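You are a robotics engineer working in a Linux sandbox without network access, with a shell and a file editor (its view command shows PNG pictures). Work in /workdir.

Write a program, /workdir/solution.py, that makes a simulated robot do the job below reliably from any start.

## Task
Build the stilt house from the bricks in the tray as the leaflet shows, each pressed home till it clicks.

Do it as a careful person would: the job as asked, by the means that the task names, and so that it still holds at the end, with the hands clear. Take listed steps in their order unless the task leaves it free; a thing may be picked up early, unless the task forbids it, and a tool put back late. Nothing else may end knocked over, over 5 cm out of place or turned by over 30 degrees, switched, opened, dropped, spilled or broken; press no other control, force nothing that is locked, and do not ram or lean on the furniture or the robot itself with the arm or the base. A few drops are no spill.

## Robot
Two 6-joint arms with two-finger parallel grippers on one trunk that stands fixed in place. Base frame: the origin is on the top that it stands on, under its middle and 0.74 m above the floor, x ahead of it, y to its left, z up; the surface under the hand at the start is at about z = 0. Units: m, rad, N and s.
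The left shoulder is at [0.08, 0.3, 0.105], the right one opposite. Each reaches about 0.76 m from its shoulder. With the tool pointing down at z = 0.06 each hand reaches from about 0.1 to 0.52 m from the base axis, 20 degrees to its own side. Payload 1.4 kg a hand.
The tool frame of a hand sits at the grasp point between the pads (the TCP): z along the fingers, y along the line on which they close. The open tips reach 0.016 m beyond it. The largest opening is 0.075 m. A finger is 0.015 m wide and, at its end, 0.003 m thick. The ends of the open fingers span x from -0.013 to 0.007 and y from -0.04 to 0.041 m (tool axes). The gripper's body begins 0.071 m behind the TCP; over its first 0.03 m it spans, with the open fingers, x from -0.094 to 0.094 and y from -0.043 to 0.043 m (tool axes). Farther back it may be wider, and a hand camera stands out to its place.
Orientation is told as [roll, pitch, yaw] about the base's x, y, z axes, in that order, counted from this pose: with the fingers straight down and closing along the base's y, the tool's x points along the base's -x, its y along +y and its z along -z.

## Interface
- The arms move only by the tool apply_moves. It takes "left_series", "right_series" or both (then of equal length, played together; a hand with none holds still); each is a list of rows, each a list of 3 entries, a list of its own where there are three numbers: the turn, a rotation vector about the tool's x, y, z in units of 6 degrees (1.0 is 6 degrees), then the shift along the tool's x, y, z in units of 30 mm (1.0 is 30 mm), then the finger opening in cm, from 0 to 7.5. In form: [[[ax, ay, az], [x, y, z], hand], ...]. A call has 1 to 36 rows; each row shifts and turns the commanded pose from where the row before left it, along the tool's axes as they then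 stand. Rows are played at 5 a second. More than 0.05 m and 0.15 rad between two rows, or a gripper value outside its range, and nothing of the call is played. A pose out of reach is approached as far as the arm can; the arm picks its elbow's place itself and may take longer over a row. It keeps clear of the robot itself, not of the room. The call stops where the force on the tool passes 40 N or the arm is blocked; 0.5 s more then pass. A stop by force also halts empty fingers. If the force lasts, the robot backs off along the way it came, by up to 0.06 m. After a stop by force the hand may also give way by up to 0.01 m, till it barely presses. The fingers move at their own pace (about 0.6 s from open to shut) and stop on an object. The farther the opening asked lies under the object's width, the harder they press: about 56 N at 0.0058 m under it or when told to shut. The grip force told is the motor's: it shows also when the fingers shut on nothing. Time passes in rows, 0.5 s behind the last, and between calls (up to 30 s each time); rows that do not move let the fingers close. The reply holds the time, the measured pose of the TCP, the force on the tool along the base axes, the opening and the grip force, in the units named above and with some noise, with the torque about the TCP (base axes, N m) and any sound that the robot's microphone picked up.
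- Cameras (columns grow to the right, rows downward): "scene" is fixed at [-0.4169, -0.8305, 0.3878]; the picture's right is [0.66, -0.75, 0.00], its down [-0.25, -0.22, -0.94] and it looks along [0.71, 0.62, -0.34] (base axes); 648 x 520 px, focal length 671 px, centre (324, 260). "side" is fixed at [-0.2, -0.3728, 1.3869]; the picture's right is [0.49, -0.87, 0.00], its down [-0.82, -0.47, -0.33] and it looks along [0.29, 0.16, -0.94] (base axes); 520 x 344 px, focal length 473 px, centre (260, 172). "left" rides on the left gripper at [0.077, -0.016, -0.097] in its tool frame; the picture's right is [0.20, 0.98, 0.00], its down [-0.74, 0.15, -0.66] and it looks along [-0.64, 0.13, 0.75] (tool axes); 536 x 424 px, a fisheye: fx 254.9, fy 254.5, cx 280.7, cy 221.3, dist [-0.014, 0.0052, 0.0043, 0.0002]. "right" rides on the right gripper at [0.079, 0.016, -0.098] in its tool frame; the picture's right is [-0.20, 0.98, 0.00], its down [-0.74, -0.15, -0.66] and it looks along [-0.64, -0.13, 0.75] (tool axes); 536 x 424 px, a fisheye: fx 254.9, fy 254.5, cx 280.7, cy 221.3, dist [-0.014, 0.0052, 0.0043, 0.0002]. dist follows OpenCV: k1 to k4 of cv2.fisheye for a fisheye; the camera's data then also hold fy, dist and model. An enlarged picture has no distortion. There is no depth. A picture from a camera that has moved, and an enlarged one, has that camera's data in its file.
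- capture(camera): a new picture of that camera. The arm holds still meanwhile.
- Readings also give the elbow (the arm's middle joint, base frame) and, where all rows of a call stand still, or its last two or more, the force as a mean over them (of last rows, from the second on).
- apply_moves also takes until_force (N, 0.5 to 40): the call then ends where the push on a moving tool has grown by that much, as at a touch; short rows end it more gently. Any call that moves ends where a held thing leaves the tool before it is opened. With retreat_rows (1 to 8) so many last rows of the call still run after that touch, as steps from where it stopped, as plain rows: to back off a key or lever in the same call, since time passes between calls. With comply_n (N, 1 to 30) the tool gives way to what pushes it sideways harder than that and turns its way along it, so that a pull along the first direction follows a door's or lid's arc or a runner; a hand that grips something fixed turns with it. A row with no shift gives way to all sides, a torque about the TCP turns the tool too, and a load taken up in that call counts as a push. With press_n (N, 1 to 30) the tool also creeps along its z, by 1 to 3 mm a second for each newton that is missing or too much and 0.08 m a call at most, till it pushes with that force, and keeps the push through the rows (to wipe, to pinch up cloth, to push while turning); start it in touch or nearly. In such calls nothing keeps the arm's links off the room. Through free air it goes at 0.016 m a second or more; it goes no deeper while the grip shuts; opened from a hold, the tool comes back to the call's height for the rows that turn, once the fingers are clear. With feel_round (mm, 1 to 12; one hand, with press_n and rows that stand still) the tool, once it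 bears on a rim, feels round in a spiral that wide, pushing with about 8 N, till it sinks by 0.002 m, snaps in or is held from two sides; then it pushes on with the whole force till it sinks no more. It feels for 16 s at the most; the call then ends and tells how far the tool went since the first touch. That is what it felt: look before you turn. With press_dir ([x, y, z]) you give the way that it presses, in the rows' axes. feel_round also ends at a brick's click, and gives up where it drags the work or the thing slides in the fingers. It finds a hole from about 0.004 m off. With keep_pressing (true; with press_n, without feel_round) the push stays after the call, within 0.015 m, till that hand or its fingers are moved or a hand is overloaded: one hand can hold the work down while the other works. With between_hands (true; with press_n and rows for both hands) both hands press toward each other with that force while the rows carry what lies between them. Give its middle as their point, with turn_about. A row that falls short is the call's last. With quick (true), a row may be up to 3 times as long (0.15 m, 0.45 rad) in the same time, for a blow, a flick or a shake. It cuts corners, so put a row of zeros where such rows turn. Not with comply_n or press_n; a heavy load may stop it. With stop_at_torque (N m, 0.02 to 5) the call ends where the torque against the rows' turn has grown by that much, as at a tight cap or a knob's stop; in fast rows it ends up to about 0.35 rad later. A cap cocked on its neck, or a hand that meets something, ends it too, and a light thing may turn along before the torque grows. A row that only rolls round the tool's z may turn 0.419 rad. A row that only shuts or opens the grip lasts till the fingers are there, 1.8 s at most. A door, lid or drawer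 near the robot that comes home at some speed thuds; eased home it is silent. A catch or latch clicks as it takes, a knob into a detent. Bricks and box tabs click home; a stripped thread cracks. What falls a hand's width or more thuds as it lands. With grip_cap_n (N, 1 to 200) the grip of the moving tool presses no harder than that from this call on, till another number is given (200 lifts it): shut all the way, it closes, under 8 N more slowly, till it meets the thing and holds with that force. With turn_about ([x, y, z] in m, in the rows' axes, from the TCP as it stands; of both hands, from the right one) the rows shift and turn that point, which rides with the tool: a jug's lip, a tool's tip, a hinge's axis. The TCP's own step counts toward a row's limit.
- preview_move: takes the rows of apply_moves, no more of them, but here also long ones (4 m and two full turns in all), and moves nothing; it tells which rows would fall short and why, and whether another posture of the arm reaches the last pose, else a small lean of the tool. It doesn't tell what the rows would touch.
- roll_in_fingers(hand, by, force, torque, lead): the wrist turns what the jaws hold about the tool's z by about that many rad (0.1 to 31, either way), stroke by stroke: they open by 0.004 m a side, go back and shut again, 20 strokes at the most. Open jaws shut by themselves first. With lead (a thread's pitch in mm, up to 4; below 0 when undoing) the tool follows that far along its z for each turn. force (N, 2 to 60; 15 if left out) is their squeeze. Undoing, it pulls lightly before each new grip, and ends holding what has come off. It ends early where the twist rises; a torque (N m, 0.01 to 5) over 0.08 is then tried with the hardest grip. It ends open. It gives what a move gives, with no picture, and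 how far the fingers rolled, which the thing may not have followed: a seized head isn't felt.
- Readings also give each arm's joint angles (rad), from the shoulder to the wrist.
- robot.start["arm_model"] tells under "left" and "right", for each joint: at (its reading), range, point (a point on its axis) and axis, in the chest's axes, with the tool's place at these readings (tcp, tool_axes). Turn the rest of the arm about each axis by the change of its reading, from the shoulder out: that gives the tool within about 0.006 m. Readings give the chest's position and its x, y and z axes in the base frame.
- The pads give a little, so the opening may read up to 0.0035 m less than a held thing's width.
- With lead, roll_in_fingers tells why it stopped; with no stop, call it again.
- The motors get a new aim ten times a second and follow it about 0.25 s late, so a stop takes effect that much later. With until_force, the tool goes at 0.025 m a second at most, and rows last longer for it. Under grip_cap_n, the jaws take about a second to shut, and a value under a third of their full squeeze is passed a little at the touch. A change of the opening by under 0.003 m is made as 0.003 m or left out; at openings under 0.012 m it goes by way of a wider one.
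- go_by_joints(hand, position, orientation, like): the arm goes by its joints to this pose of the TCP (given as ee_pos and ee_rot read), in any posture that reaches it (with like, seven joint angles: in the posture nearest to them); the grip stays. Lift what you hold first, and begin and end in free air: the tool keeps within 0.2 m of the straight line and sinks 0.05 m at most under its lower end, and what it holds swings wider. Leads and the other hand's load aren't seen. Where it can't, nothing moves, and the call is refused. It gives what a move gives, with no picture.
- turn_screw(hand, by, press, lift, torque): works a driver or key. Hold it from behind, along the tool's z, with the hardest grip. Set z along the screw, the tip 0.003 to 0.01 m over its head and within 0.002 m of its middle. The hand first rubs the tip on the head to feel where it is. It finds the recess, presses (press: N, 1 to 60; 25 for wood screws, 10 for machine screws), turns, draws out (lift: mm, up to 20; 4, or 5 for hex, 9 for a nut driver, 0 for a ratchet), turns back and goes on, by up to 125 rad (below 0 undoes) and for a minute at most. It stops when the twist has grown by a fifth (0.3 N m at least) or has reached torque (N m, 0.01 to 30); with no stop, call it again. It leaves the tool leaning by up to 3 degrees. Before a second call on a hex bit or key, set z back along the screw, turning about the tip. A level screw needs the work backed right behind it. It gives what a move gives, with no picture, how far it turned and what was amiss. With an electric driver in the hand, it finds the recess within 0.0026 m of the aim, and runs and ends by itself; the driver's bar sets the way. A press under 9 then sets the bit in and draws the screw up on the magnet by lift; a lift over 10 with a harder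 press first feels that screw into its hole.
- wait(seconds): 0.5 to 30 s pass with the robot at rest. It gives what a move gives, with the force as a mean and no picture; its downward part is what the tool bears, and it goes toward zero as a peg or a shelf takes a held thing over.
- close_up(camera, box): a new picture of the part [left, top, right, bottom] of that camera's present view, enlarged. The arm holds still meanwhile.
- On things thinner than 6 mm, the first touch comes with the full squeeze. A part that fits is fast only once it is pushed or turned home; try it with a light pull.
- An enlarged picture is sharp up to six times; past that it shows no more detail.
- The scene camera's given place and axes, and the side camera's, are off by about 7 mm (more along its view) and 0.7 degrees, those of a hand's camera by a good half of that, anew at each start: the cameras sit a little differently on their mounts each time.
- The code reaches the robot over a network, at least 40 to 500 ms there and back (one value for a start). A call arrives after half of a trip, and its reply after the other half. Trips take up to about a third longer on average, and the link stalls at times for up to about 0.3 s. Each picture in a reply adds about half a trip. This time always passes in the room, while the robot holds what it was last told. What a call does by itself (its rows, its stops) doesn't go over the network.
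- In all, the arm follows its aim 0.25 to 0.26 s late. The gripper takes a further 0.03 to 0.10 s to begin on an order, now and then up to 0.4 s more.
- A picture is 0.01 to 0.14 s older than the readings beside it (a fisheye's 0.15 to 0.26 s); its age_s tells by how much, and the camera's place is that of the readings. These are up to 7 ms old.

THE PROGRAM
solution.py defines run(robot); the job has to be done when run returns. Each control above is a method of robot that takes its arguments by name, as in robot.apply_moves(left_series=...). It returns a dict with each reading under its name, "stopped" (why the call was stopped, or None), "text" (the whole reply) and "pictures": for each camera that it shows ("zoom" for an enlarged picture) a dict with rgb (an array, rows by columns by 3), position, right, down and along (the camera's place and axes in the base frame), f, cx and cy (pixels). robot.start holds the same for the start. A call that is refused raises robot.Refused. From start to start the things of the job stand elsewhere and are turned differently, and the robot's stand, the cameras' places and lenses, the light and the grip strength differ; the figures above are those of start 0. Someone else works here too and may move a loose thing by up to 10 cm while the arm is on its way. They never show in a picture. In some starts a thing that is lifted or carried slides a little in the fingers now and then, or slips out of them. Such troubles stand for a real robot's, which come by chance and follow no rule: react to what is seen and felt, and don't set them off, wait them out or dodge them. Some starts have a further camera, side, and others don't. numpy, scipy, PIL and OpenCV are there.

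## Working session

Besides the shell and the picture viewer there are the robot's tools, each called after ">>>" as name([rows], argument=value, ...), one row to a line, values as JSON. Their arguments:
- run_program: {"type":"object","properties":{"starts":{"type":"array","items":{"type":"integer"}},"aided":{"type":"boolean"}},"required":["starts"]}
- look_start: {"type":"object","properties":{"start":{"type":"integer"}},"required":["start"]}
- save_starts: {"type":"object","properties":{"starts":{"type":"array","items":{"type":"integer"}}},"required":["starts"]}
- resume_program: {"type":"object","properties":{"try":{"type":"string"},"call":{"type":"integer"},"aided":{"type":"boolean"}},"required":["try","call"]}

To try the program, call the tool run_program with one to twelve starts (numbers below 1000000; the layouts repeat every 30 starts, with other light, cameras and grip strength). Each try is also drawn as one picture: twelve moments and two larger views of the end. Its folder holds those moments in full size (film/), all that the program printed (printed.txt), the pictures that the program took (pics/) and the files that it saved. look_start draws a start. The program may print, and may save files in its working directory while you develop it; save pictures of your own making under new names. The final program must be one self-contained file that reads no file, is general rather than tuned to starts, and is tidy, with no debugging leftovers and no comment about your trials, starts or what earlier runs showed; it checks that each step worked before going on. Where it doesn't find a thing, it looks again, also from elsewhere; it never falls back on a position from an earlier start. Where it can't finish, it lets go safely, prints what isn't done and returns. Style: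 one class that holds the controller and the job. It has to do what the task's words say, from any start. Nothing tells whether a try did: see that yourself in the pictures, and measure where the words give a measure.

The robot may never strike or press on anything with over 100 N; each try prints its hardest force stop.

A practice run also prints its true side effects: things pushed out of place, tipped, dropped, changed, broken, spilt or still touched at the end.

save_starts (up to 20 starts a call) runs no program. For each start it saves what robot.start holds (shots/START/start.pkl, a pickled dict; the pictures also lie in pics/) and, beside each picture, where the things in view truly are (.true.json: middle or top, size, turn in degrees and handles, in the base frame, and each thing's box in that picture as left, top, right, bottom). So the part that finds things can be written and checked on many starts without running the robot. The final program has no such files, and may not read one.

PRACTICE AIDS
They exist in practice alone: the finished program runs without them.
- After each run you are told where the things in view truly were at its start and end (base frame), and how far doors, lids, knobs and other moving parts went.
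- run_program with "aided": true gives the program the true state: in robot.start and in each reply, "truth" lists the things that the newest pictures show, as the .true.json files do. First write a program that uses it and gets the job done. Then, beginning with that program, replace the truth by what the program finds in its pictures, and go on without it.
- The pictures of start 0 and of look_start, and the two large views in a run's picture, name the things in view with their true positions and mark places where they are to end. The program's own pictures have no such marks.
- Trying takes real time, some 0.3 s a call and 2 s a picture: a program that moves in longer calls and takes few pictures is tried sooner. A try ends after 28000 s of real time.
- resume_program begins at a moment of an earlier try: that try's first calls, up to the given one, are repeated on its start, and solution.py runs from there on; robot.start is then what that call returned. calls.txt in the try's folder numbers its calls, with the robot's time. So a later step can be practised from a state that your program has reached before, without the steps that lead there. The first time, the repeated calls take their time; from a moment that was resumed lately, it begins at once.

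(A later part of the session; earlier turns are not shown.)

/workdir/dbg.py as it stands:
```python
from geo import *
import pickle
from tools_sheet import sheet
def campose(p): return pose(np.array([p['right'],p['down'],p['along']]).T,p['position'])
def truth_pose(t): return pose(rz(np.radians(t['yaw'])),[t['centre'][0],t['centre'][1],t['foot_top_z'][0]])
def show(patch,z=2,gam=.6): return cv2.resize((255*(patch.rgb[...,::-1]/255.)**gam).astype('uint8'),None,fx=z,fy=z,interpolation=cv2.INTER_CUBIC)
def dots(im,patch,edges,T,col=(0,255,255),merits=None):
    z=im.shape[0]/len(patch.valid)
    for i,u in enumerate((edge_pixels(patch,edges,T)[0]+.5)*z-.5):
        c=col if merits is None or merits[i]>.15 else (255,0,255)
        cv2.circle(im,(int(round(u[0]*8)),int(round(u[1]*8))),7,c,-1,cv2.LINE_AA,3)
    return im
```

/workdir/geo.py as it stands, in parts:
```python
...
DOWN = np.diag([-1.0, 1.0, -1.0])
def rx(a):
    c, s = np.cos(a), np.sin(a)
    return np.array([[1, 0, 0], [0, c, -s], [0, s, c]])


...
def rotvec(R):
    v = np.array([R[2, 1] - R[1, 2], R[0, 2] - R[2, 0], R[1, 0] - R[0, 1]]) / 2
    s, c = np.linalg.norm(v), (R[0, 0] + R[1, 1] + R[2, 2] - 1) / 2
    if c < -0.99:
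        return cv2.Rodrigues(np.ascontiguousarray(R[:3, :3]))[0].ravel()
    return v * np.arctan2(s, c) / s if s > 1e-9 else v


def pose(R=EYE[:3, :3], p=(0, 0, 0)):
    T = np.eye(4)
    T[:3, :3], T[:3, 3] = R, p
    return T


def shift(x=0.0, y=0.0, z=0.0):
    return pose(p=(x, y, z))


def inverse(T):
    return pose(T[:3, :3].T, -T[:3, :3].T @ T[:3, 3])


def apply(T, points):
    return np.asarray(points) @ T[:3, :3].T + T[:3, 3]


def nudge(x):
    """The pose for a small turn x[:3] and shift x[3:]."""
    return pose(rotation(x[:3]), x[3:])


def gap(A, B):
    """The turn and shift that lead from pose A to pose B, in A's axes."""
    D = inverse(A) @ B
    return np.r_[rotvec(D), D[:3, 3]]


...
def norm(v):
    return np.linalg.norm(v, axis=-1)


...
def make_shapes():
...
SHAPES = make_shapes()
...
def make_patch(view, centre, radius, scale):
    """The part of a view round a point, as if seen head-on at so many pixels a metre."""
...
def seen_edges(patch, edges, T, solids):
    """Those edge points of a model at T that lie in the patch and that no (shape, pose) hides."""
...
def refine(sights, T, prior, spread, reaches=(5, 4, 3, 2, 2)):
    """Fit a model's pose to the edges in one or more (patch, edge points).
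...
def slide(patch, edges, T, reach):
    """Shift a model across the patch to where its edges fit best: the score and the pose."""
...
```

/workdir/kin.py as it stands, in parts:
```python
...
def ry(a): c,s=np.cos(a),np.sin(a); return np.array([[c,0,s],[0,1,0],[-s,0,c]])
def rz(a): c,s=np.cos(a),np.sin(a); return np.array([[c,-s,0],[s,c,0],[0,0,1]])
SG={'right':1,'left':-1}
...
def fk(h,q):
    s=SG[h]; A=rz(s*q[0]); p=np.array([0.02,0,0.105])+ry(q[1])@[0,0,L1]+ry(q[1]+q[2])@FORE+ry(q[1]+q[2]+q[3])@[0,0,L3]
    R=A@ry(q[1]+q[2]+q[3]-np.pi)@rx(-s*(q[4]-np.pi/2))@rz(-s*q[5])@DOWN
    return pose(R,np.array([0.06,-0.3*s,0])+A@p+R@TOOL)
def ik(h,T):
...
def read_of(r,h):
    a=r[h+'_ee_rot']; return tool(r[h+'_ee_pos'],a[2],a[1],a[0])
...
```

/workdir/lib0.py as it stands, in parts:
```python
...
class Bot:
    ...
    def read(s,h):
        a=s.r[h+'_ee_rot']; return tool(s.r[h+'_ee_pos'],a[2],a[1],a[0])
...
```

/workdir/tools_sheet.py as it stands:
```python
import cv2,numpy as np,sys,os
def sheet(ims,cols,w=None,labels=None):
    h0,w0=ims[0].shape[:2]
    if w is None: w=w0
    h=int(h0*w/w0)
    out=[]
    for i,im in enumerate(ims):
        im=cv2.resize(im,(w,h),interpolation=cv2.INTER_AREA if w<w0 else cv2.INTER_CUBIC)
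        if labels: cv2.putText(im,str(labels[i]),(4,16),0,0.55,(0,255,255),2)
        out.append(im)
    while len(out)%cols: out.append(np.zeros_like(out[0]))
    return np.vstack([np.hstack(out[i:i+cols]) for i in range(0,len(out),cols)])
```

View /workdir/start0/pics/000_side.png

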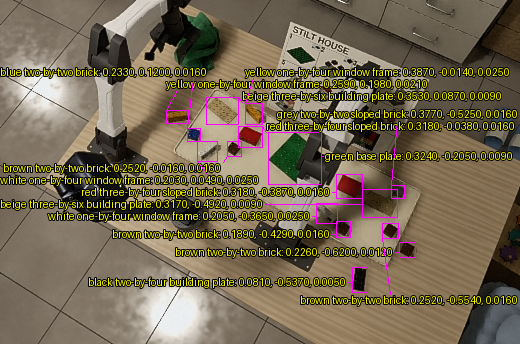

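View /workdir/start0/pics/000_scene.png

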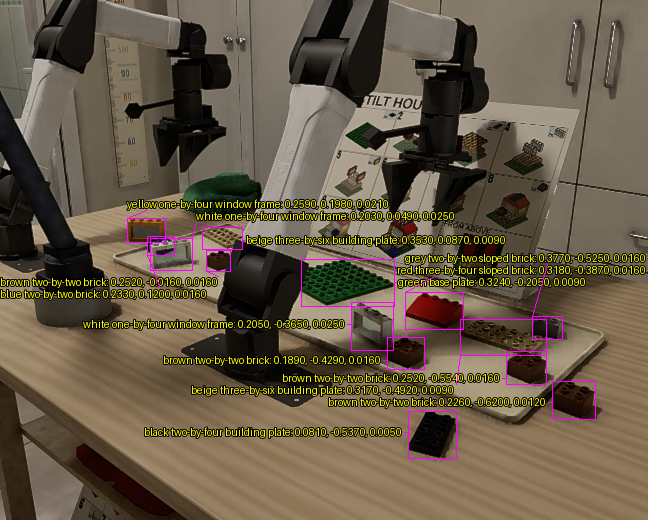

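```bash
cd /workdir && cat > t6.py <<'EOF'
from dbg import *
from kin import fk,ik,SG
np.set_printoptions(precision=2,suppress=True,linewidth=220)
res=pickle.load(open('v/cal.pkl','rb'))
def axes(h,q):
    T=fk(h,q); out=[]
    for j in range(6):
        d=np.zeros(6); d[j]=1e-5; D=fk(h,q+d)@inverse(T); w=rotvec(D)/1e-5; v=D[:3,3]/1e-5
        out.append((w,np.cross(w,v)))
    return out
def grav(h,q):
    T=fk(h,q); ax=axes(h,q); s=SG[h]; A=rz(s*q[0]); b=np.array([0.06,-0.3*s,0])
    sh=b+A@[0.02,0,0.105]; el=sh+A@ry(q[1])@[0,0,.264]; wr=el+A@ry(q[1]+q[2])@[-.06,0,.245]
    g=apply(T,[-.04,0,-.11])
    m=[(1,1.0,(sh+el)/2),(2,1.0,(el+wr)/2),(3,.4,wr+A@ry(q[1]+q[2]+q[3])@[0,0,.06]),(5,.8,g)]
    return np.array([sum(np.cross(c-p,[0,0,-9.8*mm])@w for k,mm,c in m if k>=j) for j,(w,p) in enumerate(ax)])
for (st,h),(R,M2,P0) in res.items():
    R=[r for r in R if r['score']>.48]
    if len(R)<8: continue
    G=[grav(h,r['q']) for r in R]
    for mode in('off','off+mount','off+mount+flex','all'):
        def parts(x):
            return x[:6],x[6:9],x[9:15]*('mount' in mode or mode=='all'),x[15:21]*('flex' in mode or mode=='all'),x[21:27]*(mode=='all')
        def errs(x):
            o,p,m,k,base=parts(x); P=P0@pose(rz(p[2]),[p[0],p[1],0])
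            B=shift(.06,-.3*SG[h],0)
            return np.array([gap(B@nudge(base)@inverse(B)@fk(h,r['q']+o+k*g)@M2@nudge(m)@r['X'],P) for r,g in zip(R,G)])
        def f(x):
            e=errs(x)/np.r_[[.003]*3,[.0005]*3]
            return np.r_[e.ravel(),x[:6]/.05,x[6:9]/[.0005,.0005,.006],x[9:15]/np.r_[[.007]*3,[.001]*3],x[15:21]/.02,x[21:27]/np.r_[[.01]*3,[.003]*3]]
        s=least_squares(f,np.zeros(27),loss='soft_l1'); e=errs(s.x)*1000
        print(st,h,mode,len(R),'rms',np.sqrt((e**2).mean(0)),'off',s.x[:6]*1e3,'mnt',s.x[9:15]*1e3,'flex',s.x[15:21]*1e3,'base',s.x[21:]*1e3 if mode=='all' else '')
print(np.array(G)[:5])
EOF
python3 t6.py
```

```text
0 right off 26 rms [3.27 3.84 2.61 1.14 1.16 0.56] off [ 1.74 -6.95  4.71 38.24  4.44 37.51] mnt [0. 0. 0. 0. 0. 0.] flex [0. 0. 0. 0. 0. 0.] base 
0 right off+mount 26 rms [3.05 3.09 2.87 0.72 0.79 0.38] off [ 1.42 -6.01 24.01 23.21  2.47 33.47] mnt [-6.81  0.35  0.74  0.04  2.31 -3.64] flex [0. 0. 0. 0. 0. 0.] base 
0 right off+mount+flex 26 rms [2.2  2.67 2.82 0.64 0.48 0.31] off [  3.28 -12.82  12.23  36.5    3.87  36.5 ] mnt [-5.47  1.25  0.82  0.11  0.38 -1.12] flex [-0.    1.06  0.22 26.15  4.72  3.39] base 
0 right all 26 rms [1.38 1.81 2.74 0.53 0.49 0.27] off [-3.58 -1.58 19.98 30.28  1.21 34.94] mnt [-4.54  0.58  0.98  0.01  0.17 -0.66] flex [ 0.    0.56 -0.5  26.91 25.81  3.08] base [-0.15 -9.7  -0.14 11.85 -0.03  1.66]
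0 left off 12 rms [4.48 2.75 3.07 1.36 1.25 1.7 ] off [   3.95   12.9   -15.71   10.07   21.2  -115.01] mnt [0. 0. 0. 0. 0. 0.] flex [0. 0. 0. 0. 0. 0.] base 
0 left off+mount 12 rms [3.41 2.34 3.04 1.3  1.09 1.78] off [   6.79   14.86  -10.4     4.55   23.55 -117.22] mnt [-3.45  1.55 -2.03  0.64  0.21 -1.96] flex [0. 0. 0. 0. 0. 0.] base 
0 left off+mount+flex 12 rms [2.96 2.44 2.98 1.31 1.05 1.72] off [   6.32   10.21  -29.15    5.82   23.71 -118.18] mnt [-3.57  1.24 -2.43  0.67  0.01 -1.6 ] flex [ 0.    0.52  4.47 -5.15 28.22 -1.02] base 
0 left all 12 rms [1.72 2.81 2.54 0.87 0.97 0.94] off [   2.47  -11.28   -2.89  -12.58    9.   -112.71] mnt [-7.72  1.36 -6.26  1.74 -0.77 -2.11] flex [ -0.     1.39   7.85 -11.73  45.83  -0.24] base [  5.62 -20.28  -0.07   2.97  -4.36   3.02]
18 right off 26 rms [2.95 3.16 2.81 1.19 0.96 0.55] off [  1.66  -2.68  -7.34  -5.46 -12.4   21.99] mnt [0. 0. 0. 0. 0. 0.] flex [0. 0. 0. 0. 0. 0.] base 
18 right off+mount 26 rms [3.12 2.48 2.96 0.54 0.64 0.51] off [ -0.74  -1.95  14.56 -23.65 -14.79  21.56] mnt [-5.58  0.35 -0.3   0.14  3.25 -3.95] flex [0. 0. 0. 0. 0. 0.] base 
18 right off+mount+flex 26 rms [1.94 1.92 2.94 0.46 0.53 0.35] off [ -0.89 -15.98  18.19  -9.89 -13.06  24.83] mnt [-3.45  1.04 -0.53  0.25  1.06 -1.17] flex [ 0.    1.76 -2.93 29.43 22.94  2.72] base 
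18 right all 26 rms [1.52 1.83 2.87 0.4  0.52 0.18] off [ -3.48  -5.55  17.14 -14.54 -17.06  21.92] mnt [-2.89  0.75 -0.48  0.22  0.64 -0.4 ] flex [ 0.    0.85 -2.46 28.01 29.94  2.42] base [-2.55 -5.55 -0.14 -1.79 -1.97  1.79]
10 right off 26 rms [3.47 3.73 2.87 0.99 2.67 0.82] off [-42.01   5.59   0.33  54.7  -23.23  61.53] mnt [0. 0. 0. 0. 0. 0.] flex [0. 0. 0. 0. 0. 0.] base 
10 right off+mount 26 rms [2.9  3.64 2.86 0.93 2.66 0.72] off [-42.59   7.21  10.1   47.35 -23.39  60.6 ] mnt [-4.45  0.99  2.61 -0.08  1.11 -2.32] flex [0. 0. 0. 0. 0. 0.] base 
10 right off+mount+flex 26 rms [1.81 2.79 2.88 0.82 2.78 0.69] off [-42.24  -0.73 -14.03  54.94 -22.49  63.67] mnt [-3.42  1.5   2.46 -0.03 -0.21 -0.55] flex [-0.    0.92  4.34 23.42  1.74  1.07] base 
10 right all 26 rms [1.58 1.81 2.69 0.75 2.9  0.38] off [-13.98   1.25   8.32  47.95 -32.03  62.47] mnt [-3.36  0.58  2.21 -0.09  0.11 -0.45] flex [-0.    0.25  1.24 24.05 14.18  0.87] base [-8.65 -6.4  -0.54 13.23 -4.02  1.49]
10 left off 12 rms [2.34 2.08 3.39 0.75 1.57 0.67] off [-22.85  11.12  -3.4   39.78 -26.22 -72.57] mnt [0. 0. 0. 0. 0. 0.] flex [0. 0. 0. 0. 0. 0.] base 
10 left off+mount 12 rms [2.84 1.78 3.28 0.66 1.65 0.61] off [-22.94   9.81  -1.27  37.3  -25.07 -74.11] mnt [ 0.47 -0.79 -2.84  0.37  0.58  0.23] flex [0. 0. 0. 0. 0. 0.] base 
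10 left off+mount+flex 12 rms [2.98 1.25 3.27 0.3  1.64 0.56] off [-23.81   5.77 -18.96  36.71 -24.73 -74.84] mnt [ 0.27 -1.87 -2.43  0.2   0.33  0.49] flex [-0.    0.68  3.85 20.64 -5.48  0.89] base 
10 left all 12 rms [1.97 1.8  3.2  0.23 1.12 0.33] off [-16.98 -25.77  42.99  27.48 -33.47 -73.66] mnt [-1.48 -1.92 -1.81  0.16 -0.1   0.07] flex [ 0.    2.   -1.51 22.38  7.21  0.94] base [  1.16 -11.71   0.65  11.32  -6.15   0.36]
[[ 0.    5.2   4.31  0.15 -0.02  0.  ]
 [-0.    6.    4.41  0.21 -0.03  0.  ]
 [-0.    7.15  4.21  0.01 -0.12  0.  ]
 [-0.    7.33  4.24  0.08 -0.01  0.  ]
 [-0.    5.89  4.22  0.05 -0.06  0.  ]]
```

```bash
cd /workdir
cat > t7.py <<'EOF'
from dbg import *
from kin import fk,ik,SG,q_of,read_of
np.set_printoptions(precision=2,suppress=True,linewidth=220)
def jac(h,q):
    T=fk(h,q); J=np.zeros((6,6))
    for j in range(6):
        d=np.zeros(6); d[j]=1e-5; B=fk(h,q+d); J[:3,j]=(B[:3,3]-T[:3,3])/1e-5; J[3:,j]=rotvec(B[:3,:3]@T[:3,:3].T)/1e-5
    return J
for f in('008_start0','008_start10','008_start18'):
  d=pickle.load(open(f'runs/{f}/data.pkl','rb'))
  for hh in('right','left'):
    E=[];Tq=[];Q=[]
    for h,c,r in d['log']:
        if h!=hh: continue
        q=ik(h,read_of(r,h)); cq=ik(h,c); w=np.r_[r[h+'_ft_force'],r[h+'_torque']]
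        E.append(cq-q); Tq.append(jac(h,q).T@w); Q.append(q)
    E=np.array(E);Tq=np.array(Tq)
    out=[]
    for j in range(6):
        k,b=np.polyfit(E[:,j],Tq[:,j],1); out.append((k,b,np.std(Tq[:,j]-k*E[:,j]-b),1e3*np.percentile(E[:,j],15),1e3*np.percentile(E[:,j],85)))
    print(f,hh,len(E)); print(np.array(out).T)
EOF
python3 t7.py
python3 - <<'EOF'
import pickle,numpy as np
for s in range(30):
    d=pickle.load(open(f'/workdir/shots/{s}/start.pkl','rb'))
    import json,glob
    th={}
    for f in glob.glob(f'/workdir/shots/{s}/pics/*.true.json'):
        for t in json.load(open(f))['things']: th[(t['name'],tuple(t['centre']))]=t
    out=[]
    for t in th.values():
        c=np.array(t['centre'][:2]); r=min(np.hypot(*(c-[.06,.3])),np.hypot(*(c-[.06,-.3])))
        if r>.42 or r<.15 or t['tilt']>5: out.append('%s(%.2f,%.2f r%.2f t%d)'%(t['name'].split()[0],*c,r,t['tilt']))
    g=[t for t in th.values() if 'green base' in t['name']][0]
    print(s,len(th),g['centre'][:2],g['yaw'],' '.join(out))
EOF
```

```text
008_start0 right 39
[[-23.36  16.6  -68.73  30.32   8.18  -3.76]
 [ -0.02   0.08  -0.12  -0.05   0.01  -0.02]
 [  0.21   0.18   0.37   0.59   0.14   0.1 ]
 [ -7.05 -15.33 -20.04  -7.41 -10.71 -11.68]
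 [  6.5   14.55  10.69  11.36  11.99  10.58]]
008_start0 left 21
[[-26.57  18.31 -73.37  43.89   1.55  -1.79]
 [ -0.01   0.2   -0.26  -0.07  -0.     0.02]
 [  0.17   0.32   0.43   0.73   0.08   0.09]
 [ -5.95 -16.71 -21.48  -8.18  -9.98 -12.07]
 [  5.38  18.78  12.46  10.4    8.96  11.48]]
008_start10 right 38
[[-24.8   15.25 -74.51  41.91   2.6   -6.04]
 [  0.02   0.09  -0.05  -0.04   0.03  -0.02]
 [  0.15   0.17   0.39   0.7    0.12   0.09]
 [ -5.77 -19.5  -15.46  -9.1  -12.58  -8.46]
 [  7.1   15.    14.71   8.23  11.09   9.08]]
008_start10 left 21
[[-31.44  15.72 -81.19  59.29  -1.41  -3.63]
 [  0.02   0.21  -0.31   0.07  -0.06   0.04]
 [  0.24   0.29   0.37   0.76   0.12   0.09]
 [ -5.45 -17.68 -19.92  -9.26  -9.67 -11.95]
 [  5.46  19.33   9.39   7.93  11.02  12.58]]
008_start18 right 38
[[-17.01  15.25 -77.13  27.05   6.49  -5.6 ]
 [ -0.01   0.05  -0.07   0.07  -0.     0.01]
 [  0.15   0.13   0.42   0.66   0.11   0.08]
 [ -5.75 -14.25 -16.73 -12.79 -10.89  -9.93]
 [  7.89  16.59  12.45   8.55   8.64   8.76]]
008_start18 left 21
[[-29.    20.59 -95.42  59.31  -4.01   0.19]
 [ -0.08   0.19  -0.28  -0.12   0.01  -0.01]
 [  0.15   0.26   0.44   0.8    0.09   0.09]
 [ -7.13 -17.22 -18.    -9.18 -11.39  -9.94]
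 [  5.86  16.9   10.65   8.    12.53   8.57]]
0 16 [0.324, -0.205] 77.0 yellow(0.39,-0.01 r0.43 t0)
1 16 [0.365, -0.223] 150.0 white(0.43,-0.53 r0.44 t0) blue(0.43,-0.01 r0.47 t0)
2 16 [0.301, -0.263] -92.0 brown(0.44,-0.56 r0.46 t0) brown(0.45,0.00 r0.49 t0)
3 16 [0.362, -0.119] 74.0 brown(0.44,0.12 r0.42 t0) red(0.45,-0.46 r0.42 t0) red(0.40,0.04 r0.43 t0) black(0.11,-0.43 r0.14 t0)
4 16 [0.248, -0.36] -85.0 beige(0.35,-0.65 r0.45 t0)
5 16 [0.367, -0.234] -107.0 blue(0.43,-0.09 r0.43 t0)
6 16 [0.378, -0.122] 78.0 
7 16 [0.338, -0.226] 20.0 brown(0.44,0.01 r0.47 t0)
8 16 [0.348, -0.242] -109.0 brown(0.40,0.05 r0.42 t0)
9 16 [0.328, -0.254] 113.0 white(0.36,-0.62 r0.44 t0)
10 16 [0.37, -0.131] 132.0 brown(0.43,0.02 r0.46 t0) red(0.37,0.01 r0.42 t0) blue(0.43,0.07 r0.43 t0)
11 16 [0.364, -0.16] 149.0 white(0.43,-0.50 r0.42 t0) red(0.43,-0.03 r0.46 t0)
12 16 [0.291, -0.219] 87.0 brown(0.44,-0.51 r0.43 t0) brown(0.43,-0.58 r0.47 t0) yellow(0.45,-0.06 r0.46 t0) blue(0.43,0.01 r0.47 t0)
13 16 [0.358, -0.149] 139.0 
14 16 [0.306, -0.175] -146.0 blue(0.45,0.08 r0.45 t0)
15 16 [0.315, -0.209] 12.0 brown(0.18,-0.37 r0.14 t0) grey(0.19,-0.32 r0.13 t0)
16 16 [0.326, -0.242] 14.0 brown(0.43,-0.54 r0.44 t0) beige(0.41,0.07 r0.42 t0)
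17 16 [0.338, -0.188] 33.0 brown(0.41,-0.58 r0.45 t0) red(0.40,-0.02 r0.44 t0)
18 16 [0.329, -0.165] 54.0 red(0.40,-0.01 r0.45 t0) blue(0.43,0.09 r0.43 t0)
19 16 [0.272, -0.288] 20.0 yellow(0.30,0.17 r0.28 t90)
20 16 [0.378, -0.19] 90.0 red(0.42,0.04 r0.44 t0)
21 16 [0.3, -0.22] 179.0 brown(0.44,-0.54 r0.45 t0) beige(0.41,0.04 r0.44 t0) white(0.40,-0.62 r0.47 t0)
22 16 [0.282, -0.195] 171.0 brown(0.40,-0.57 r0.43 t0) red(0.42,0.01 r0.46 t0)
23 16 [0.323, -0.125] 85.0 brown(0.19,-0.33 r0.13 t0) grey(0.18,-0.28 r0.12 t0)
24 16 [0.354, -0.136] 39.0 brown(0.61,-0.19 r0.56 t0) brown(0.76,-0.42 r0.71 t0) brown(0.54,-0.31 r0.48 t0) beige(0.68,-0.30 r0.62 t0) white(0.48,-0.44 r0.45 t0) yellow(0.40,0.03 r0.44 t0) red(0.57,-0.25 r0.52 t0) black(0.57,-0.42 r0.52 t0) grey(0.65,-0.39 r0.59 t0)
25 16 [0.281, -0.337] -102.0 brown(0.38,-0.58 r0.43 t0) white(0.34,-0.74 r0.52 t0) grey(0.38,-0.66 r0.48 t0)
26 16 [0.342, -0.214] -112.0 brown(0.43,-0.51 r0.43 t0) brown(0.43,-0.07 r0.44 t0) white(0.34,-0.62 r0.43 t0) blue(0.44,0.07 r0.44 t0)
27 16 [0.351, -0.097] -25.0 beige(0.43,0.10 r0.42 t0)
28 16 [0.364, -0.194] 127.0 red(0.37,0.01 r0.42 t0)
29 16 [0.302, -0.179] 162.0 red(0.42,-0.03 r0.45 t0)
```

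```bash
cd /workdir && ls runs/008_start0/pics | head -20; head -12 runs/008_start0/calls.txt | cut -c1-220; cat runs/008_start0/pics/$(ls runs/008_start0/pics | grep zoom.json | head -1); du -sh runs/*; df -h /workdir | tail -1; python3 - <<'EOF'
import pickle,cv2,numpy as np,sys
sys.path.insert(0,'/workdir')
from tools_sheet import sheet
ims=[]
for st in (0,10):
    d=pickle.load(open(f'/workdir/runs/008_start{st}/data.pkl','rb'))
    ims+=[(255*(s['pic']['rgb'][...,::-1]/255.)**.6).astype('uint8') for s in d['shots'] if s['tag'][0]=='grip']
cv2.imwrite('/workdir/v/a.png',sheet(ims,3,w=450))
print([ (k,v) for k,v in d['log'][3][2].items() if k!='truth'])
EOF
```

```text
000_left.json
000_left.png
000_right.json
000_right.png
000_scene.json
000_scene.png
000_side.json
000_side.png
005_zoom.json
005_zoom.png
007_zoom.json
007_zoom.png
009_zoom.json
009_zoom.png
012_zoom.json
012_zoom.png
014_zoom.json
014_zoom.png
016_zoom.json
016_zoom.png
1 0.8 s go_by_joints
2 6.2 s apply_moves
3 7.6 s apply_moves
4 7.6 s close_up
5 9.2 s apply_moves
6 9.3 s close_up
7 10.9 s apply_moves
8 11.0 s close_up
9 12.6 s apply_moves
10 12.7 s close_up
11 14.3 s apply_moves
12 14.4 s close_up
{"position": [0.0987, -0.4732, 0.1977], "right": [0.9766, -0.2153, -0.0084], "down": [-0.1581, -0.7424, 0.6509], "along": [-0.1464, -0.6344, -0.759], "f": 496.8, "cx": 256.0, "cy": 230.8, "age_s": 0.2}1.5M	runs/002_start1
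9.8M	runs/004_start1
8.3M	runs/005_start0
5.6M	runs/006_start0
75M	runs/006_start9
5.9M	runs/007_start0
73M	runs/008_start0
73M	runs/008_start10
71M	runs/008_start18
/dev/vda        252G  2.0G   80G   3% /
[('stopped', None), ('clock', 11.6), ('left_ee_pos', [0.3979, 0.2943, 0.1174]), ('left_ee_rot', [-0.01, 0.012, 0.005]), ('left_ft_force', [-0.5, 0.6, 0.2]), ('left_mean force', [0.0, 0.03, 0.11]), ('left_torque', [0.02, -0.04, 0.01]), ('left_width', 0.075), ('left_grasp_force', 0.0), ('left_joint angles', [0.009, 0.442, 0.0, 1.316, 1.396, 1.56, 0.016]), ('left_elbow', [0.1931, 0.2992, 0.3438]), ('right_ee_pos', [0.0797, -0.5516, 0.0996]), ('right_ee_rot', [-0.01, 0.01, -1.59]), ('right_ft_force', [0.4, -3.5, 0.2]), ('right_mean force', [0.56, -2.63, 0.5]), ('right_torque', [-0.01, 0.03, 0.02]), ('right_width', 0.045), ('right_grasp_force', 0.1), ('right_joint angles', [-1.503, 0.108, 0.0, 1.815, 1.23, 1.58, 0.087]), ('right_elbow', [0.063, -0.3479, 0.3681]), ("right joints allow a turn about the tool's z of", [2.094, -2.269]), ('chest position', [0.0002, 0.0001, 0.105]), ('chest axes', [[1.0, 0.0, 0.0], [0.0, 1.0, 0.0], [0.0, 0.0, 1.0]])]
```

View /workdir/v/a.png

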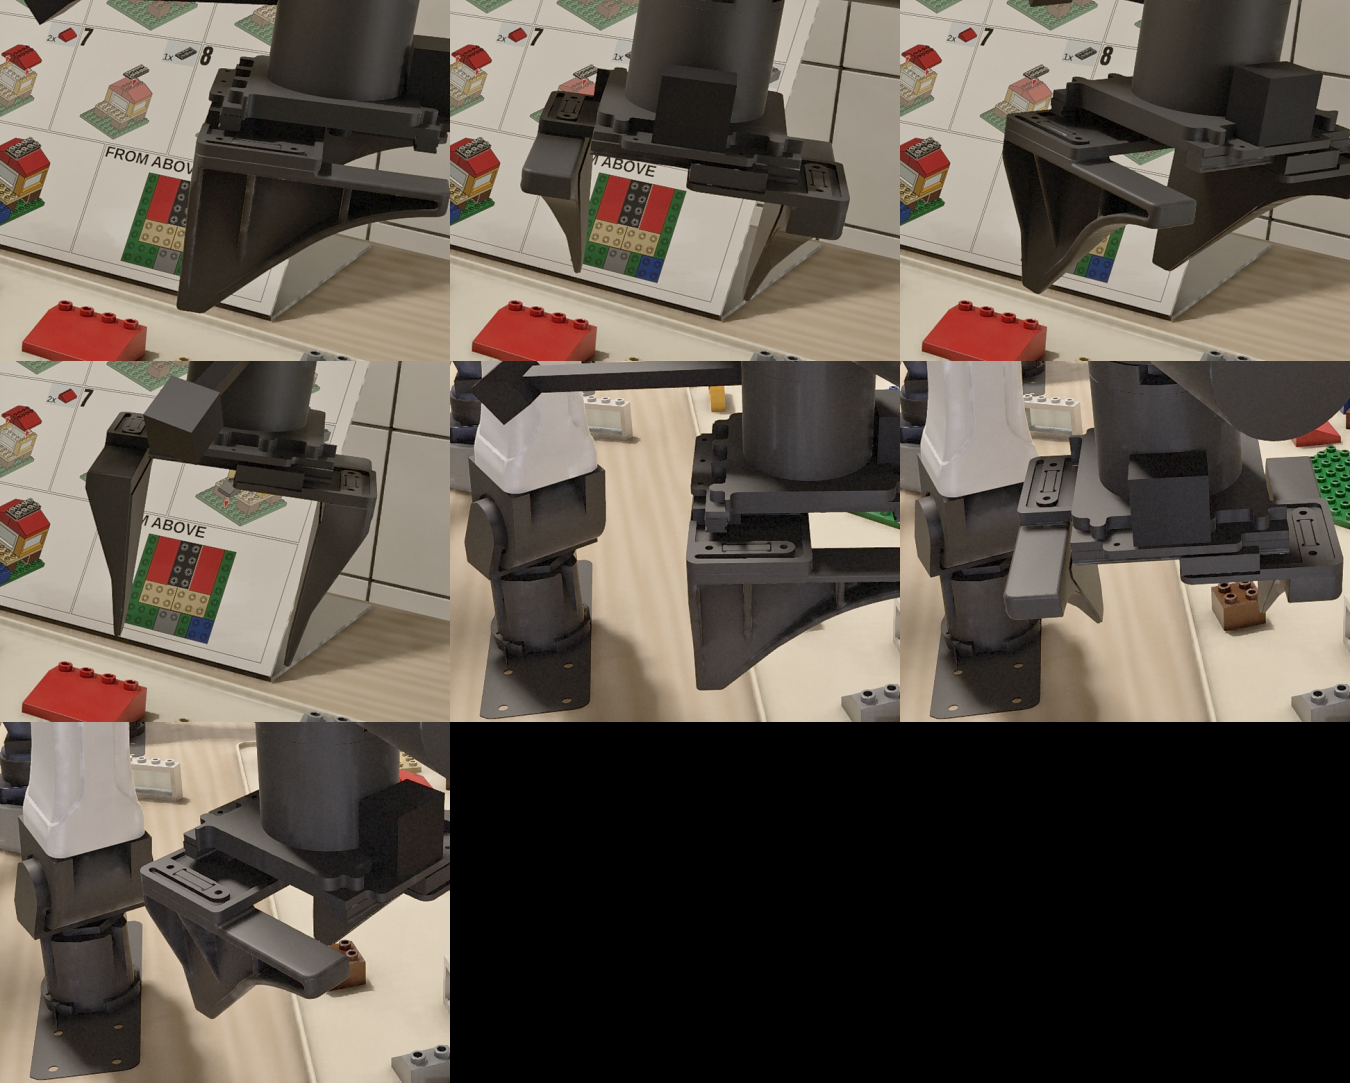

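```bash
cd /workdir && cat > arm.py <<'EOF'
from geo import *

# ---------------------------------------------------------------- arms

JOINT_RANGE = np.array([(-2.583, -1.536, 0.035, -1.536, 0.035, -2.059), (3.019, 2.059, 3.054, 1.536, 3.107, 2.059)])
SHOULDER, UPPER_ARM, FOREARM = np.array([0.02, 0, 0.105]), 0.264, np.array([-0.06, 0, 0.245])
WRIST, HAND = 0.074, np.array([0.044, 0, 0.1663])
# Guesses and spreads of an arm's errors: six joint offsets, the give of four joints under the
# arm's weight, and the camera's turn and shift on its mount.
ERROR_GUESS = np.r_[np.zeros(6), 0.001, 0.002, 0.025, 0.02, np.zeros(6)]
ERROR_SPREAD = np.r_[0.02, 0.02, 0.02, 0.05, 0.04, 0.07, 0.001, 0.002, 0.005, 0.01, [0.005] * 3, [0.0005] * 3]


def foot(side):
    return np.array([0.06, -0.3 * side, 0])


def links(side, q):
    """Where the shoulder, the elbow and the wrist's two joints are, and the tool's pose."""
    turn, pitch = rz(side * q[0]), np.cumsum(q[1:4])
    chain = [SHOULDER, ry(pitch[0])[:, 2] * UPPER_ARM, ry(pitch[1]) @ FOREARM, ry(pitch[2])[:, 2] * WRIST]
    joints = np.cumsum(chain, 0) @ turn.T + foot(side)
    R = turn @ ry(pitch[2] - np.pi) @ rx(side * (np.pi / 2 - q[4])) @ rz(-side * q[5]) @ DOWN
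    return joints, pose(R, joints[3] + R @ HAND)


def forward(side, q):
    return links(side, q)[1]


def backward(side, T):
    """The joint angles for a tool pose, whatever their range, or None if it is too far."""
    wrist = T[:3, 3] - T[:3, :3] @ HAND - foot(side)
    turn = np.arctan2(wrist[1], wrist[0])
    M = rz(-turn) @ T[:3, :3] @ DOWN
    pitch, lean, roll = np.arctan2(M[0, 2], M[2, 2]), np.arcsin(-M[1, 2]), np.arctan2(M[1, 0], M[1, 1])
    out, up = np.hypot(*wrist[:2]) - SHOULDER[0] + WRIST * np.sin(pitch), wrist[2] - SHOULDER[2] + WRIST * np.cos(pitch)
    fore = np.hypot(FOREARM[0], FOREARM[2])
    bend = (out ** 2 + up ** 2 - UPPER_ARM ** 2 - fore ** 2) / (2 * UPPER_ARM * fore)
    if abs(bend) > 1:
        return None
    shoulder = np.arctan2(out, up) - np.arctan2(fore * np.sqrt(1 - bend ** 2), UPPER_ARM + fore * bend)
    elbow = np.arccos(bend) - np.arctan2(FOREARM[0], FOREARM[2])
    return np.array([side * turn, shoulder, elbow, pitch + np.pi - shoulder - elbow, np.pi / 2 - side * lean, -side * roll])


def joint_room(q):
    """How far the joints are from their ends and the elbow from being straight."""
    return -1.0 if q is None else min((q - JOINT_RANGE[0]).min(), (JOINT_RANGE[1] - q).min(), q[2] - 0.45)


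def true_joints(side, q, errors):
    """The links' angles for the angles that the motors read."""
    joints, tool = links(side, q)
    hand = apply(tool, (-0.04, 0, -0.11))
    out, across = rz(side * q[0])[:, 0], rz(side * q[0])[:, 1]
    reach = np.r_[joints @ out, hand @ out]
    load = (np.array([(-2.7, 1, 0.5, 0.4, 0.8), (0, -1.7, 0.5, 0.4, 0.8), (0, 0, -1.2, 0.4, 0.8)]) @ reach,
            side * 0.8 * (hand - joints[3]) @ across)
    return q + errors[:6] + np.r_[0, 9.8 * np.hstack(load) * errors[6:10], 0]


def true_tool(arm, q):
    return forward(arm.side, true_joints(arm.side, q, arm.errors))


def joints_for(arm, T):
    """What the motors have to read for the tool to be truly at T, or None."""
    wanted = backward(arm.side, T)
    if wanted is None:
        return None
    q = wanted - arm.errors[:6]
    return q + wanted - true_joints(arm.side, q, arm.errors)


def read_tool(reply, name):
    roll, pitch, yaw = reply[name + "_ee_rot"]
    return pose(rz(yaw) @ ry(pitch) @ rx(roll) @ DOWN, reply[name + "_ee_pos"])


def read_camera(picture):
    u, _, vt = np.linalg.svd(np.array([picture["right"], picture["down"], picture["along"]]).T)
    return pose(u @ vt, picture["position"])
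EOF
python3 - <<'EOF'
import sys; sys.path.insert(0,'/workdir')
from arm import *; import kin, pickle,time
exec(open('/workdir/t6.py').read().split('for (st,h)')[0])
np.set_printoptions(precision=4,suppress=True,linewidth=200)
for h in('right','left'):
  for r in res[0,h][0][:3]:
    q=r['q']; s=SG[h]
    e=np.zeros(16); e[6:10]=1
    print(np.abs(forward(s,q)-fk(h,q)).max(),np.abs(backward(s,forward(s,q))-q).max(),true_joints(s,q,e)-q,grav(h,q))
a=NS(side=1,errors=ERROR_GUESS+ERROR_SPREAD); T=fk('right',q); t=time.time()
for i in range(1000): qq=joints_for(a,T)
print(time.time()-t,gap(true_tool(a,qq),T)*1000)
d=pickle.load(open('/workdir/runs/006_start9/data.pkl','rb'))
print([(s['tag'],s['box']) for s in d['shots']][:60:4])
EOF
```

```text
0.0 3.3306690738754696e-16 [ 0.      3.7052  4.1244 -0.0712  0.0655  0.    ] [ 0.      3.7076  4.1267 -0.0688  0.0654  0.    ]
0.0 4.440892098500626e-16 [ 0.      3.6583  4.2779  0.1005 -0.0225  0.    ] [-0.      3.653   4.2725  0.0952 -0.0224  0.0007]
0.0 0.0 [0.     2.0687 4.2256 0.0374 0.0617 0.    ] [ 0.      2.0658  4.2227  0.0345  0.0616 -0.0041]
0.0 0.0 [0.     4.825  4.3636 0.1651 0.0477 0.    ] [0.     4.8182 4.3568 0.1583 0.0473 0.0043]
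0.0 1.1102230246251565e-16 [ 0.      5.2354  4.3278  0.158  -0.0145  0.    ] [-0.      5.2281  4.3204  0.1507 -0.0144  0.003 ]
0.0 1.1102230246251565e-16 [ 0.      6.0464  4.4149  0.2245 -0.0287  0.    ] [-0.      6.0359  4.4043  0.214  -0.0281  0.004 ]
0.09048223495483398 [ 0.8627 -1.3056  0.0407 -0.3342 -0.2185  0.0571]
[(('grip', 0.2, 7.5), [np.float64(207.83188093359462), np.float64(88.41178691783247), np.float64(447.92084043522306), np.float64(280.4829545191352)]), (('grip', -0.9, 0), [np.float64(207.83188093359462), np.float64(88.41178691783247), np.float64(447.92084043522306), np.float64(280.4829545191352)]), (('grip', 0.65, 7.5), [np.float64(207.83188093359462), np.float64(88.41178691783247), np.float64(447.92084043522306), np.float64(280.4829545191352)]), (('brick', 'brown two-by-two brick'), array([ 65.6031,  77.6063, 236.251 , 248.2542])), (('brick', 'brown two-by-two brick'), array([ 77.0581,  62.4758, 246.0586, 231.4763])), (('brick', 'white one-by-four window frame'), array([ 97.5352, 109.632 , 261.9991, 274.0959])), (('brick', 'black two-by-four building plate'), array([123.9049, 187.5021, 242.163 , 305.7601])), (('plate',), array([ 92.4435,   0.    , 269.8168, 145.5351])), (('plate',), array([153.0302,   0.    , 408.7266,  40.8617])), (('plate',), array([111.9208,  53.4348, 289.4457, 230.9597])), (('plate',), array([107.2714,   0.    , 364.1285,  66.8327])), (('plate',), array([122.3532,  40.1172, 331.022 , 248.786 ])), (('plate',), array([  1.4711,   0.    , 237.8126, 180.5509]))]
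```

```bash
cd /workdir && python3 - <<'EOF'
import re
s=open('arm.py').read()
s=s.replace("""    q = wanted - arm.errors[:6]
    return q + wanted - true_joints(arm.side, q, arm.errors)
""","""    q = wanted - arm.errors[:6]
    for _ in range(2):
        q = q + wanted - true_joints(arm.side, q, arm.errors)
    return q
""")
open('arm.py','w').write(s)
EOF
cat > t8.py <<'EOF'
from dbg import *
np.set_printoptions(precision=2,suppress=True,linewidth=200)
d=pickle.load(open('runs/006_start9/data.pkl','rb')); ims=[]; seen={}; out=[]
for s in d['shots']:
    if s['tag'][0]!='brick': continue
    k=s['tag'][1].split()[0]; C=campose(s['pic']); p=s['pic']
    mid=np.array([(268-p['cx'])/p['f'],(268-p['cy'])/p['f'],1]); mid/=norm(mid)
    cands=[t for t in s['truth'] if t['name']==s['tag'][1]]
    if not cands: continue
    t=max(cands,key=lambda t:(lambda v:v@mid/norm(v))(apply(inverse(C),t['centre']))); P=truth_pose(t); S=SHAPES[k]
    v=NS(picture=p,camera=C); pa=make_patch(v,t['centre'],.075,2000); ray=C[:3,3]-P[:3,3]
    e=seen_edges(pa,S.edges,P,[(S,P)])
    if len(e)<20: continue
    c=sorted((slide(pa,e,shift(*ray*kk)@P@pose(rz(y)),.025) for kk in(-.06,-.03,0,.03,.06) for y in np.radians([-4,0,4])),key=lambda a:-a[0])
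    T=max((refine([(pa,e)],T,P,[.05]*3+[.03]*3) for sc,T in c[:4]),key=lambda f:f.score).T
    pa=make_patch(v,apply(T,[0,0,S.height/2]),max(.035,norm(S.half)+.005),4000); e=seen_edges(pa,S.edges,T,[(S,T)])
    f=refine([(pa,e)],T,P,[.05]*3+[.03]*3); print(k,'%.2f %.2f'%(c[0][0],f.score),gap(P,f.T)*1000)
    out.append((k,v,f.T))
    if seen.setdefault(k,0)<2:
        seen[k]+=1; ims.append(cv2.resize(dots(show(pa,2),pa,e,f.T,merits=f.merits),(400,400),interpolation=cv2.INTER_AREA))
cv2.imwrite('v/a.png',sheet(ims,4)); pickle.dump(out,open('v/bricks.pkl','wb'))
EOF
python3 t8.py
```

```text
brown 0.29 0.52 [-16.26  53.74  17.03 -13.98  -1.57  -1.81]
brown 0.11 0.25 [ -7.28  44.72   2.05 -15.42   5.32  -1.14]
brown 0.32 0.54 [ 29.59 -61.9   44.    15.5    3.4   -1.31]
brown 0.13 0.27 [ 10.64 -28.84  19.74  18.09  -2.73  -0.17]
brown 0.30 0.52 [41.26 39.3  33.53 -8.69  9.82 -3.04]
brown 0.17 0.33 [25.76 46.21 22.8  -4.47 13.15 -1.01]
beige 0.27 0.56 [-28.57  56.13  22.37 -14.1   -2.31   0.3 ]
beige 0.19 0.42 [-16.85  68.4   17.09 -15.94   1.69   0.35]
white 0.24 0.48 [ 13.23 -66.81  39.66  14.53   1.54   4.31]
white 0.23 0.43 [  8.5  -69.45  25.26  15.24  -3.5    3.42]
red 0.32 0.55 [43.89 31.29 36.19 -5.98 11.8  -3.07]
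red 0.23 0.47 [59.77 23.57 31.77 -1.54 14.41 -1.68]
black 0.15 0.28 [-10.49  57.79  35.43 -21.2   -0.9    6.95]
black 0.26 0.54 [  6.75  66.95  28.52 -21.86   5.63   7.48]
grey 0.25 0.46 [-37.76  16.3   25.65 -12.49  -7.11  -3.06]
grey 0.26 0.45 [-24.65  25.34  16.46 -14.8   -1.49  -0.39]
```

View /workdir/v/a.png

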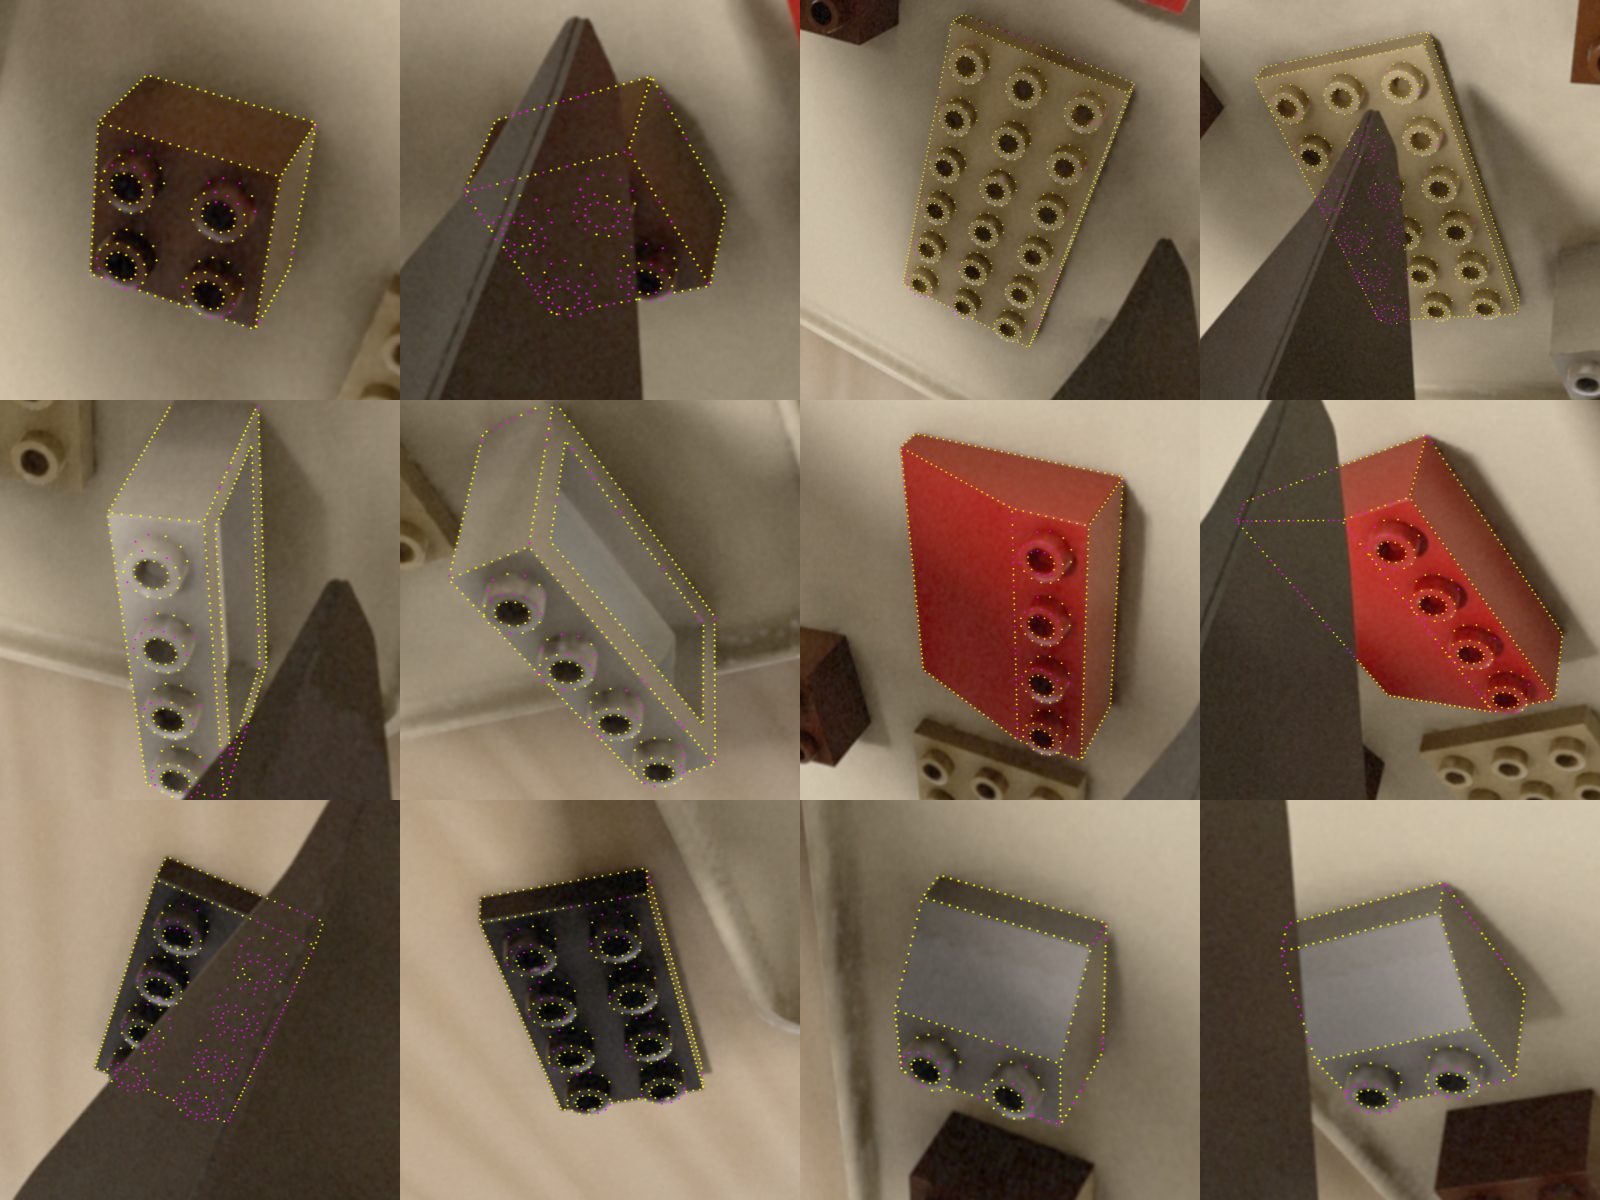

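```bash
cd /workdir && cat > t9.py <<'EOF'
from dbg import *; import geo
np.set_printoptions(precision=2,suppress=True,linewidth=200)
B=pickle.load(open('v/bricks.pkl','rb'))
def sc(kinds,mk):
    out=[]
    for k,v,T in B:
        if k not in kinds: continue
        S=mk(k); pa=make_patch(v,apply(T,[0,0,S.height/2]),.05,4000); e=seen_edges(pa,S.edges,T,[(S,T)])
        f=refine([(pa,e)],T,T,[.02]*3+[.003]*3); out.append(f.merits[~e[:,6:].any(1)].mean())
    return np.array(out)
for name,vals in(('WINDOW_SIDE',[2,2.5,3,3.5,4,5,6]),('WINDOW_LINTEL',[2,3,3.5,4,4.5,5,6,7]),('WINDOW_SILL',[3,4,5,6,6.4,7,8]),('SLOPE_LIP',[5.4,5.8,6.1,6.4,6.8,7.2]),('PLAY',[0,.1,.2,.3])):
    r=[]
    for x in vals:
        setattr(geo,name,x/1e3)
        s=sc(['white'] if 'W' in name else ['red','grey'] if 'SL' in name else SHAPES,lambda k:geo.make_shapes()[k]); r.append(s.mean())
    print(name,vals,np.array(r)*100); setattr(geo,name,vals[int(np.argmax(r))]/1e3)
ims=[]
for k,v,T in B:
    if k=='white':
        S=geo.make_shapes()[k]; pa=make_patch(v,apply(T,[0,0,S.height/2]),.042,4000); e=seen_edges(pa,S.edges,T,[(S,T)])
        f=refine([(pa,e)],T,T,[.02]*3+[.003]*3); ims.append(dots(show(pa,2,1),pa,e,f.T,merits=f.merits))
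cv2.imwrite('v/a.png',sheet(ims,2))
EOF
python3 t9.py
```

```text
WINDOW_SIDE [2, 2.5, 3, 3.5, 4, 5, 6] [39.82 39.96 39.78 40.15 41.01 45.14 41.01]
WINDOW_LINTEL [2, 3, 3.5, 4, 4.5, 5, 6, 7] [39.57 39.46 39.6  39.51 39.46 39.64 45.14 42.42]
WINDOW_SILL [3, 4, 5, 6, 6.4, 7, 8] [42.   42.03 43.36 45.14 44.95 43.95 42.61]
SLOPE_LIP [5.4, 5.8, 6.1, 6.4, 6.8, 7.2] [42.16 44.74 46.77 50.12 52.93 51.07]
PLAY [0, 0.1, 0.2, 0.3] [51.43 52.24 52.58 52.13]
```

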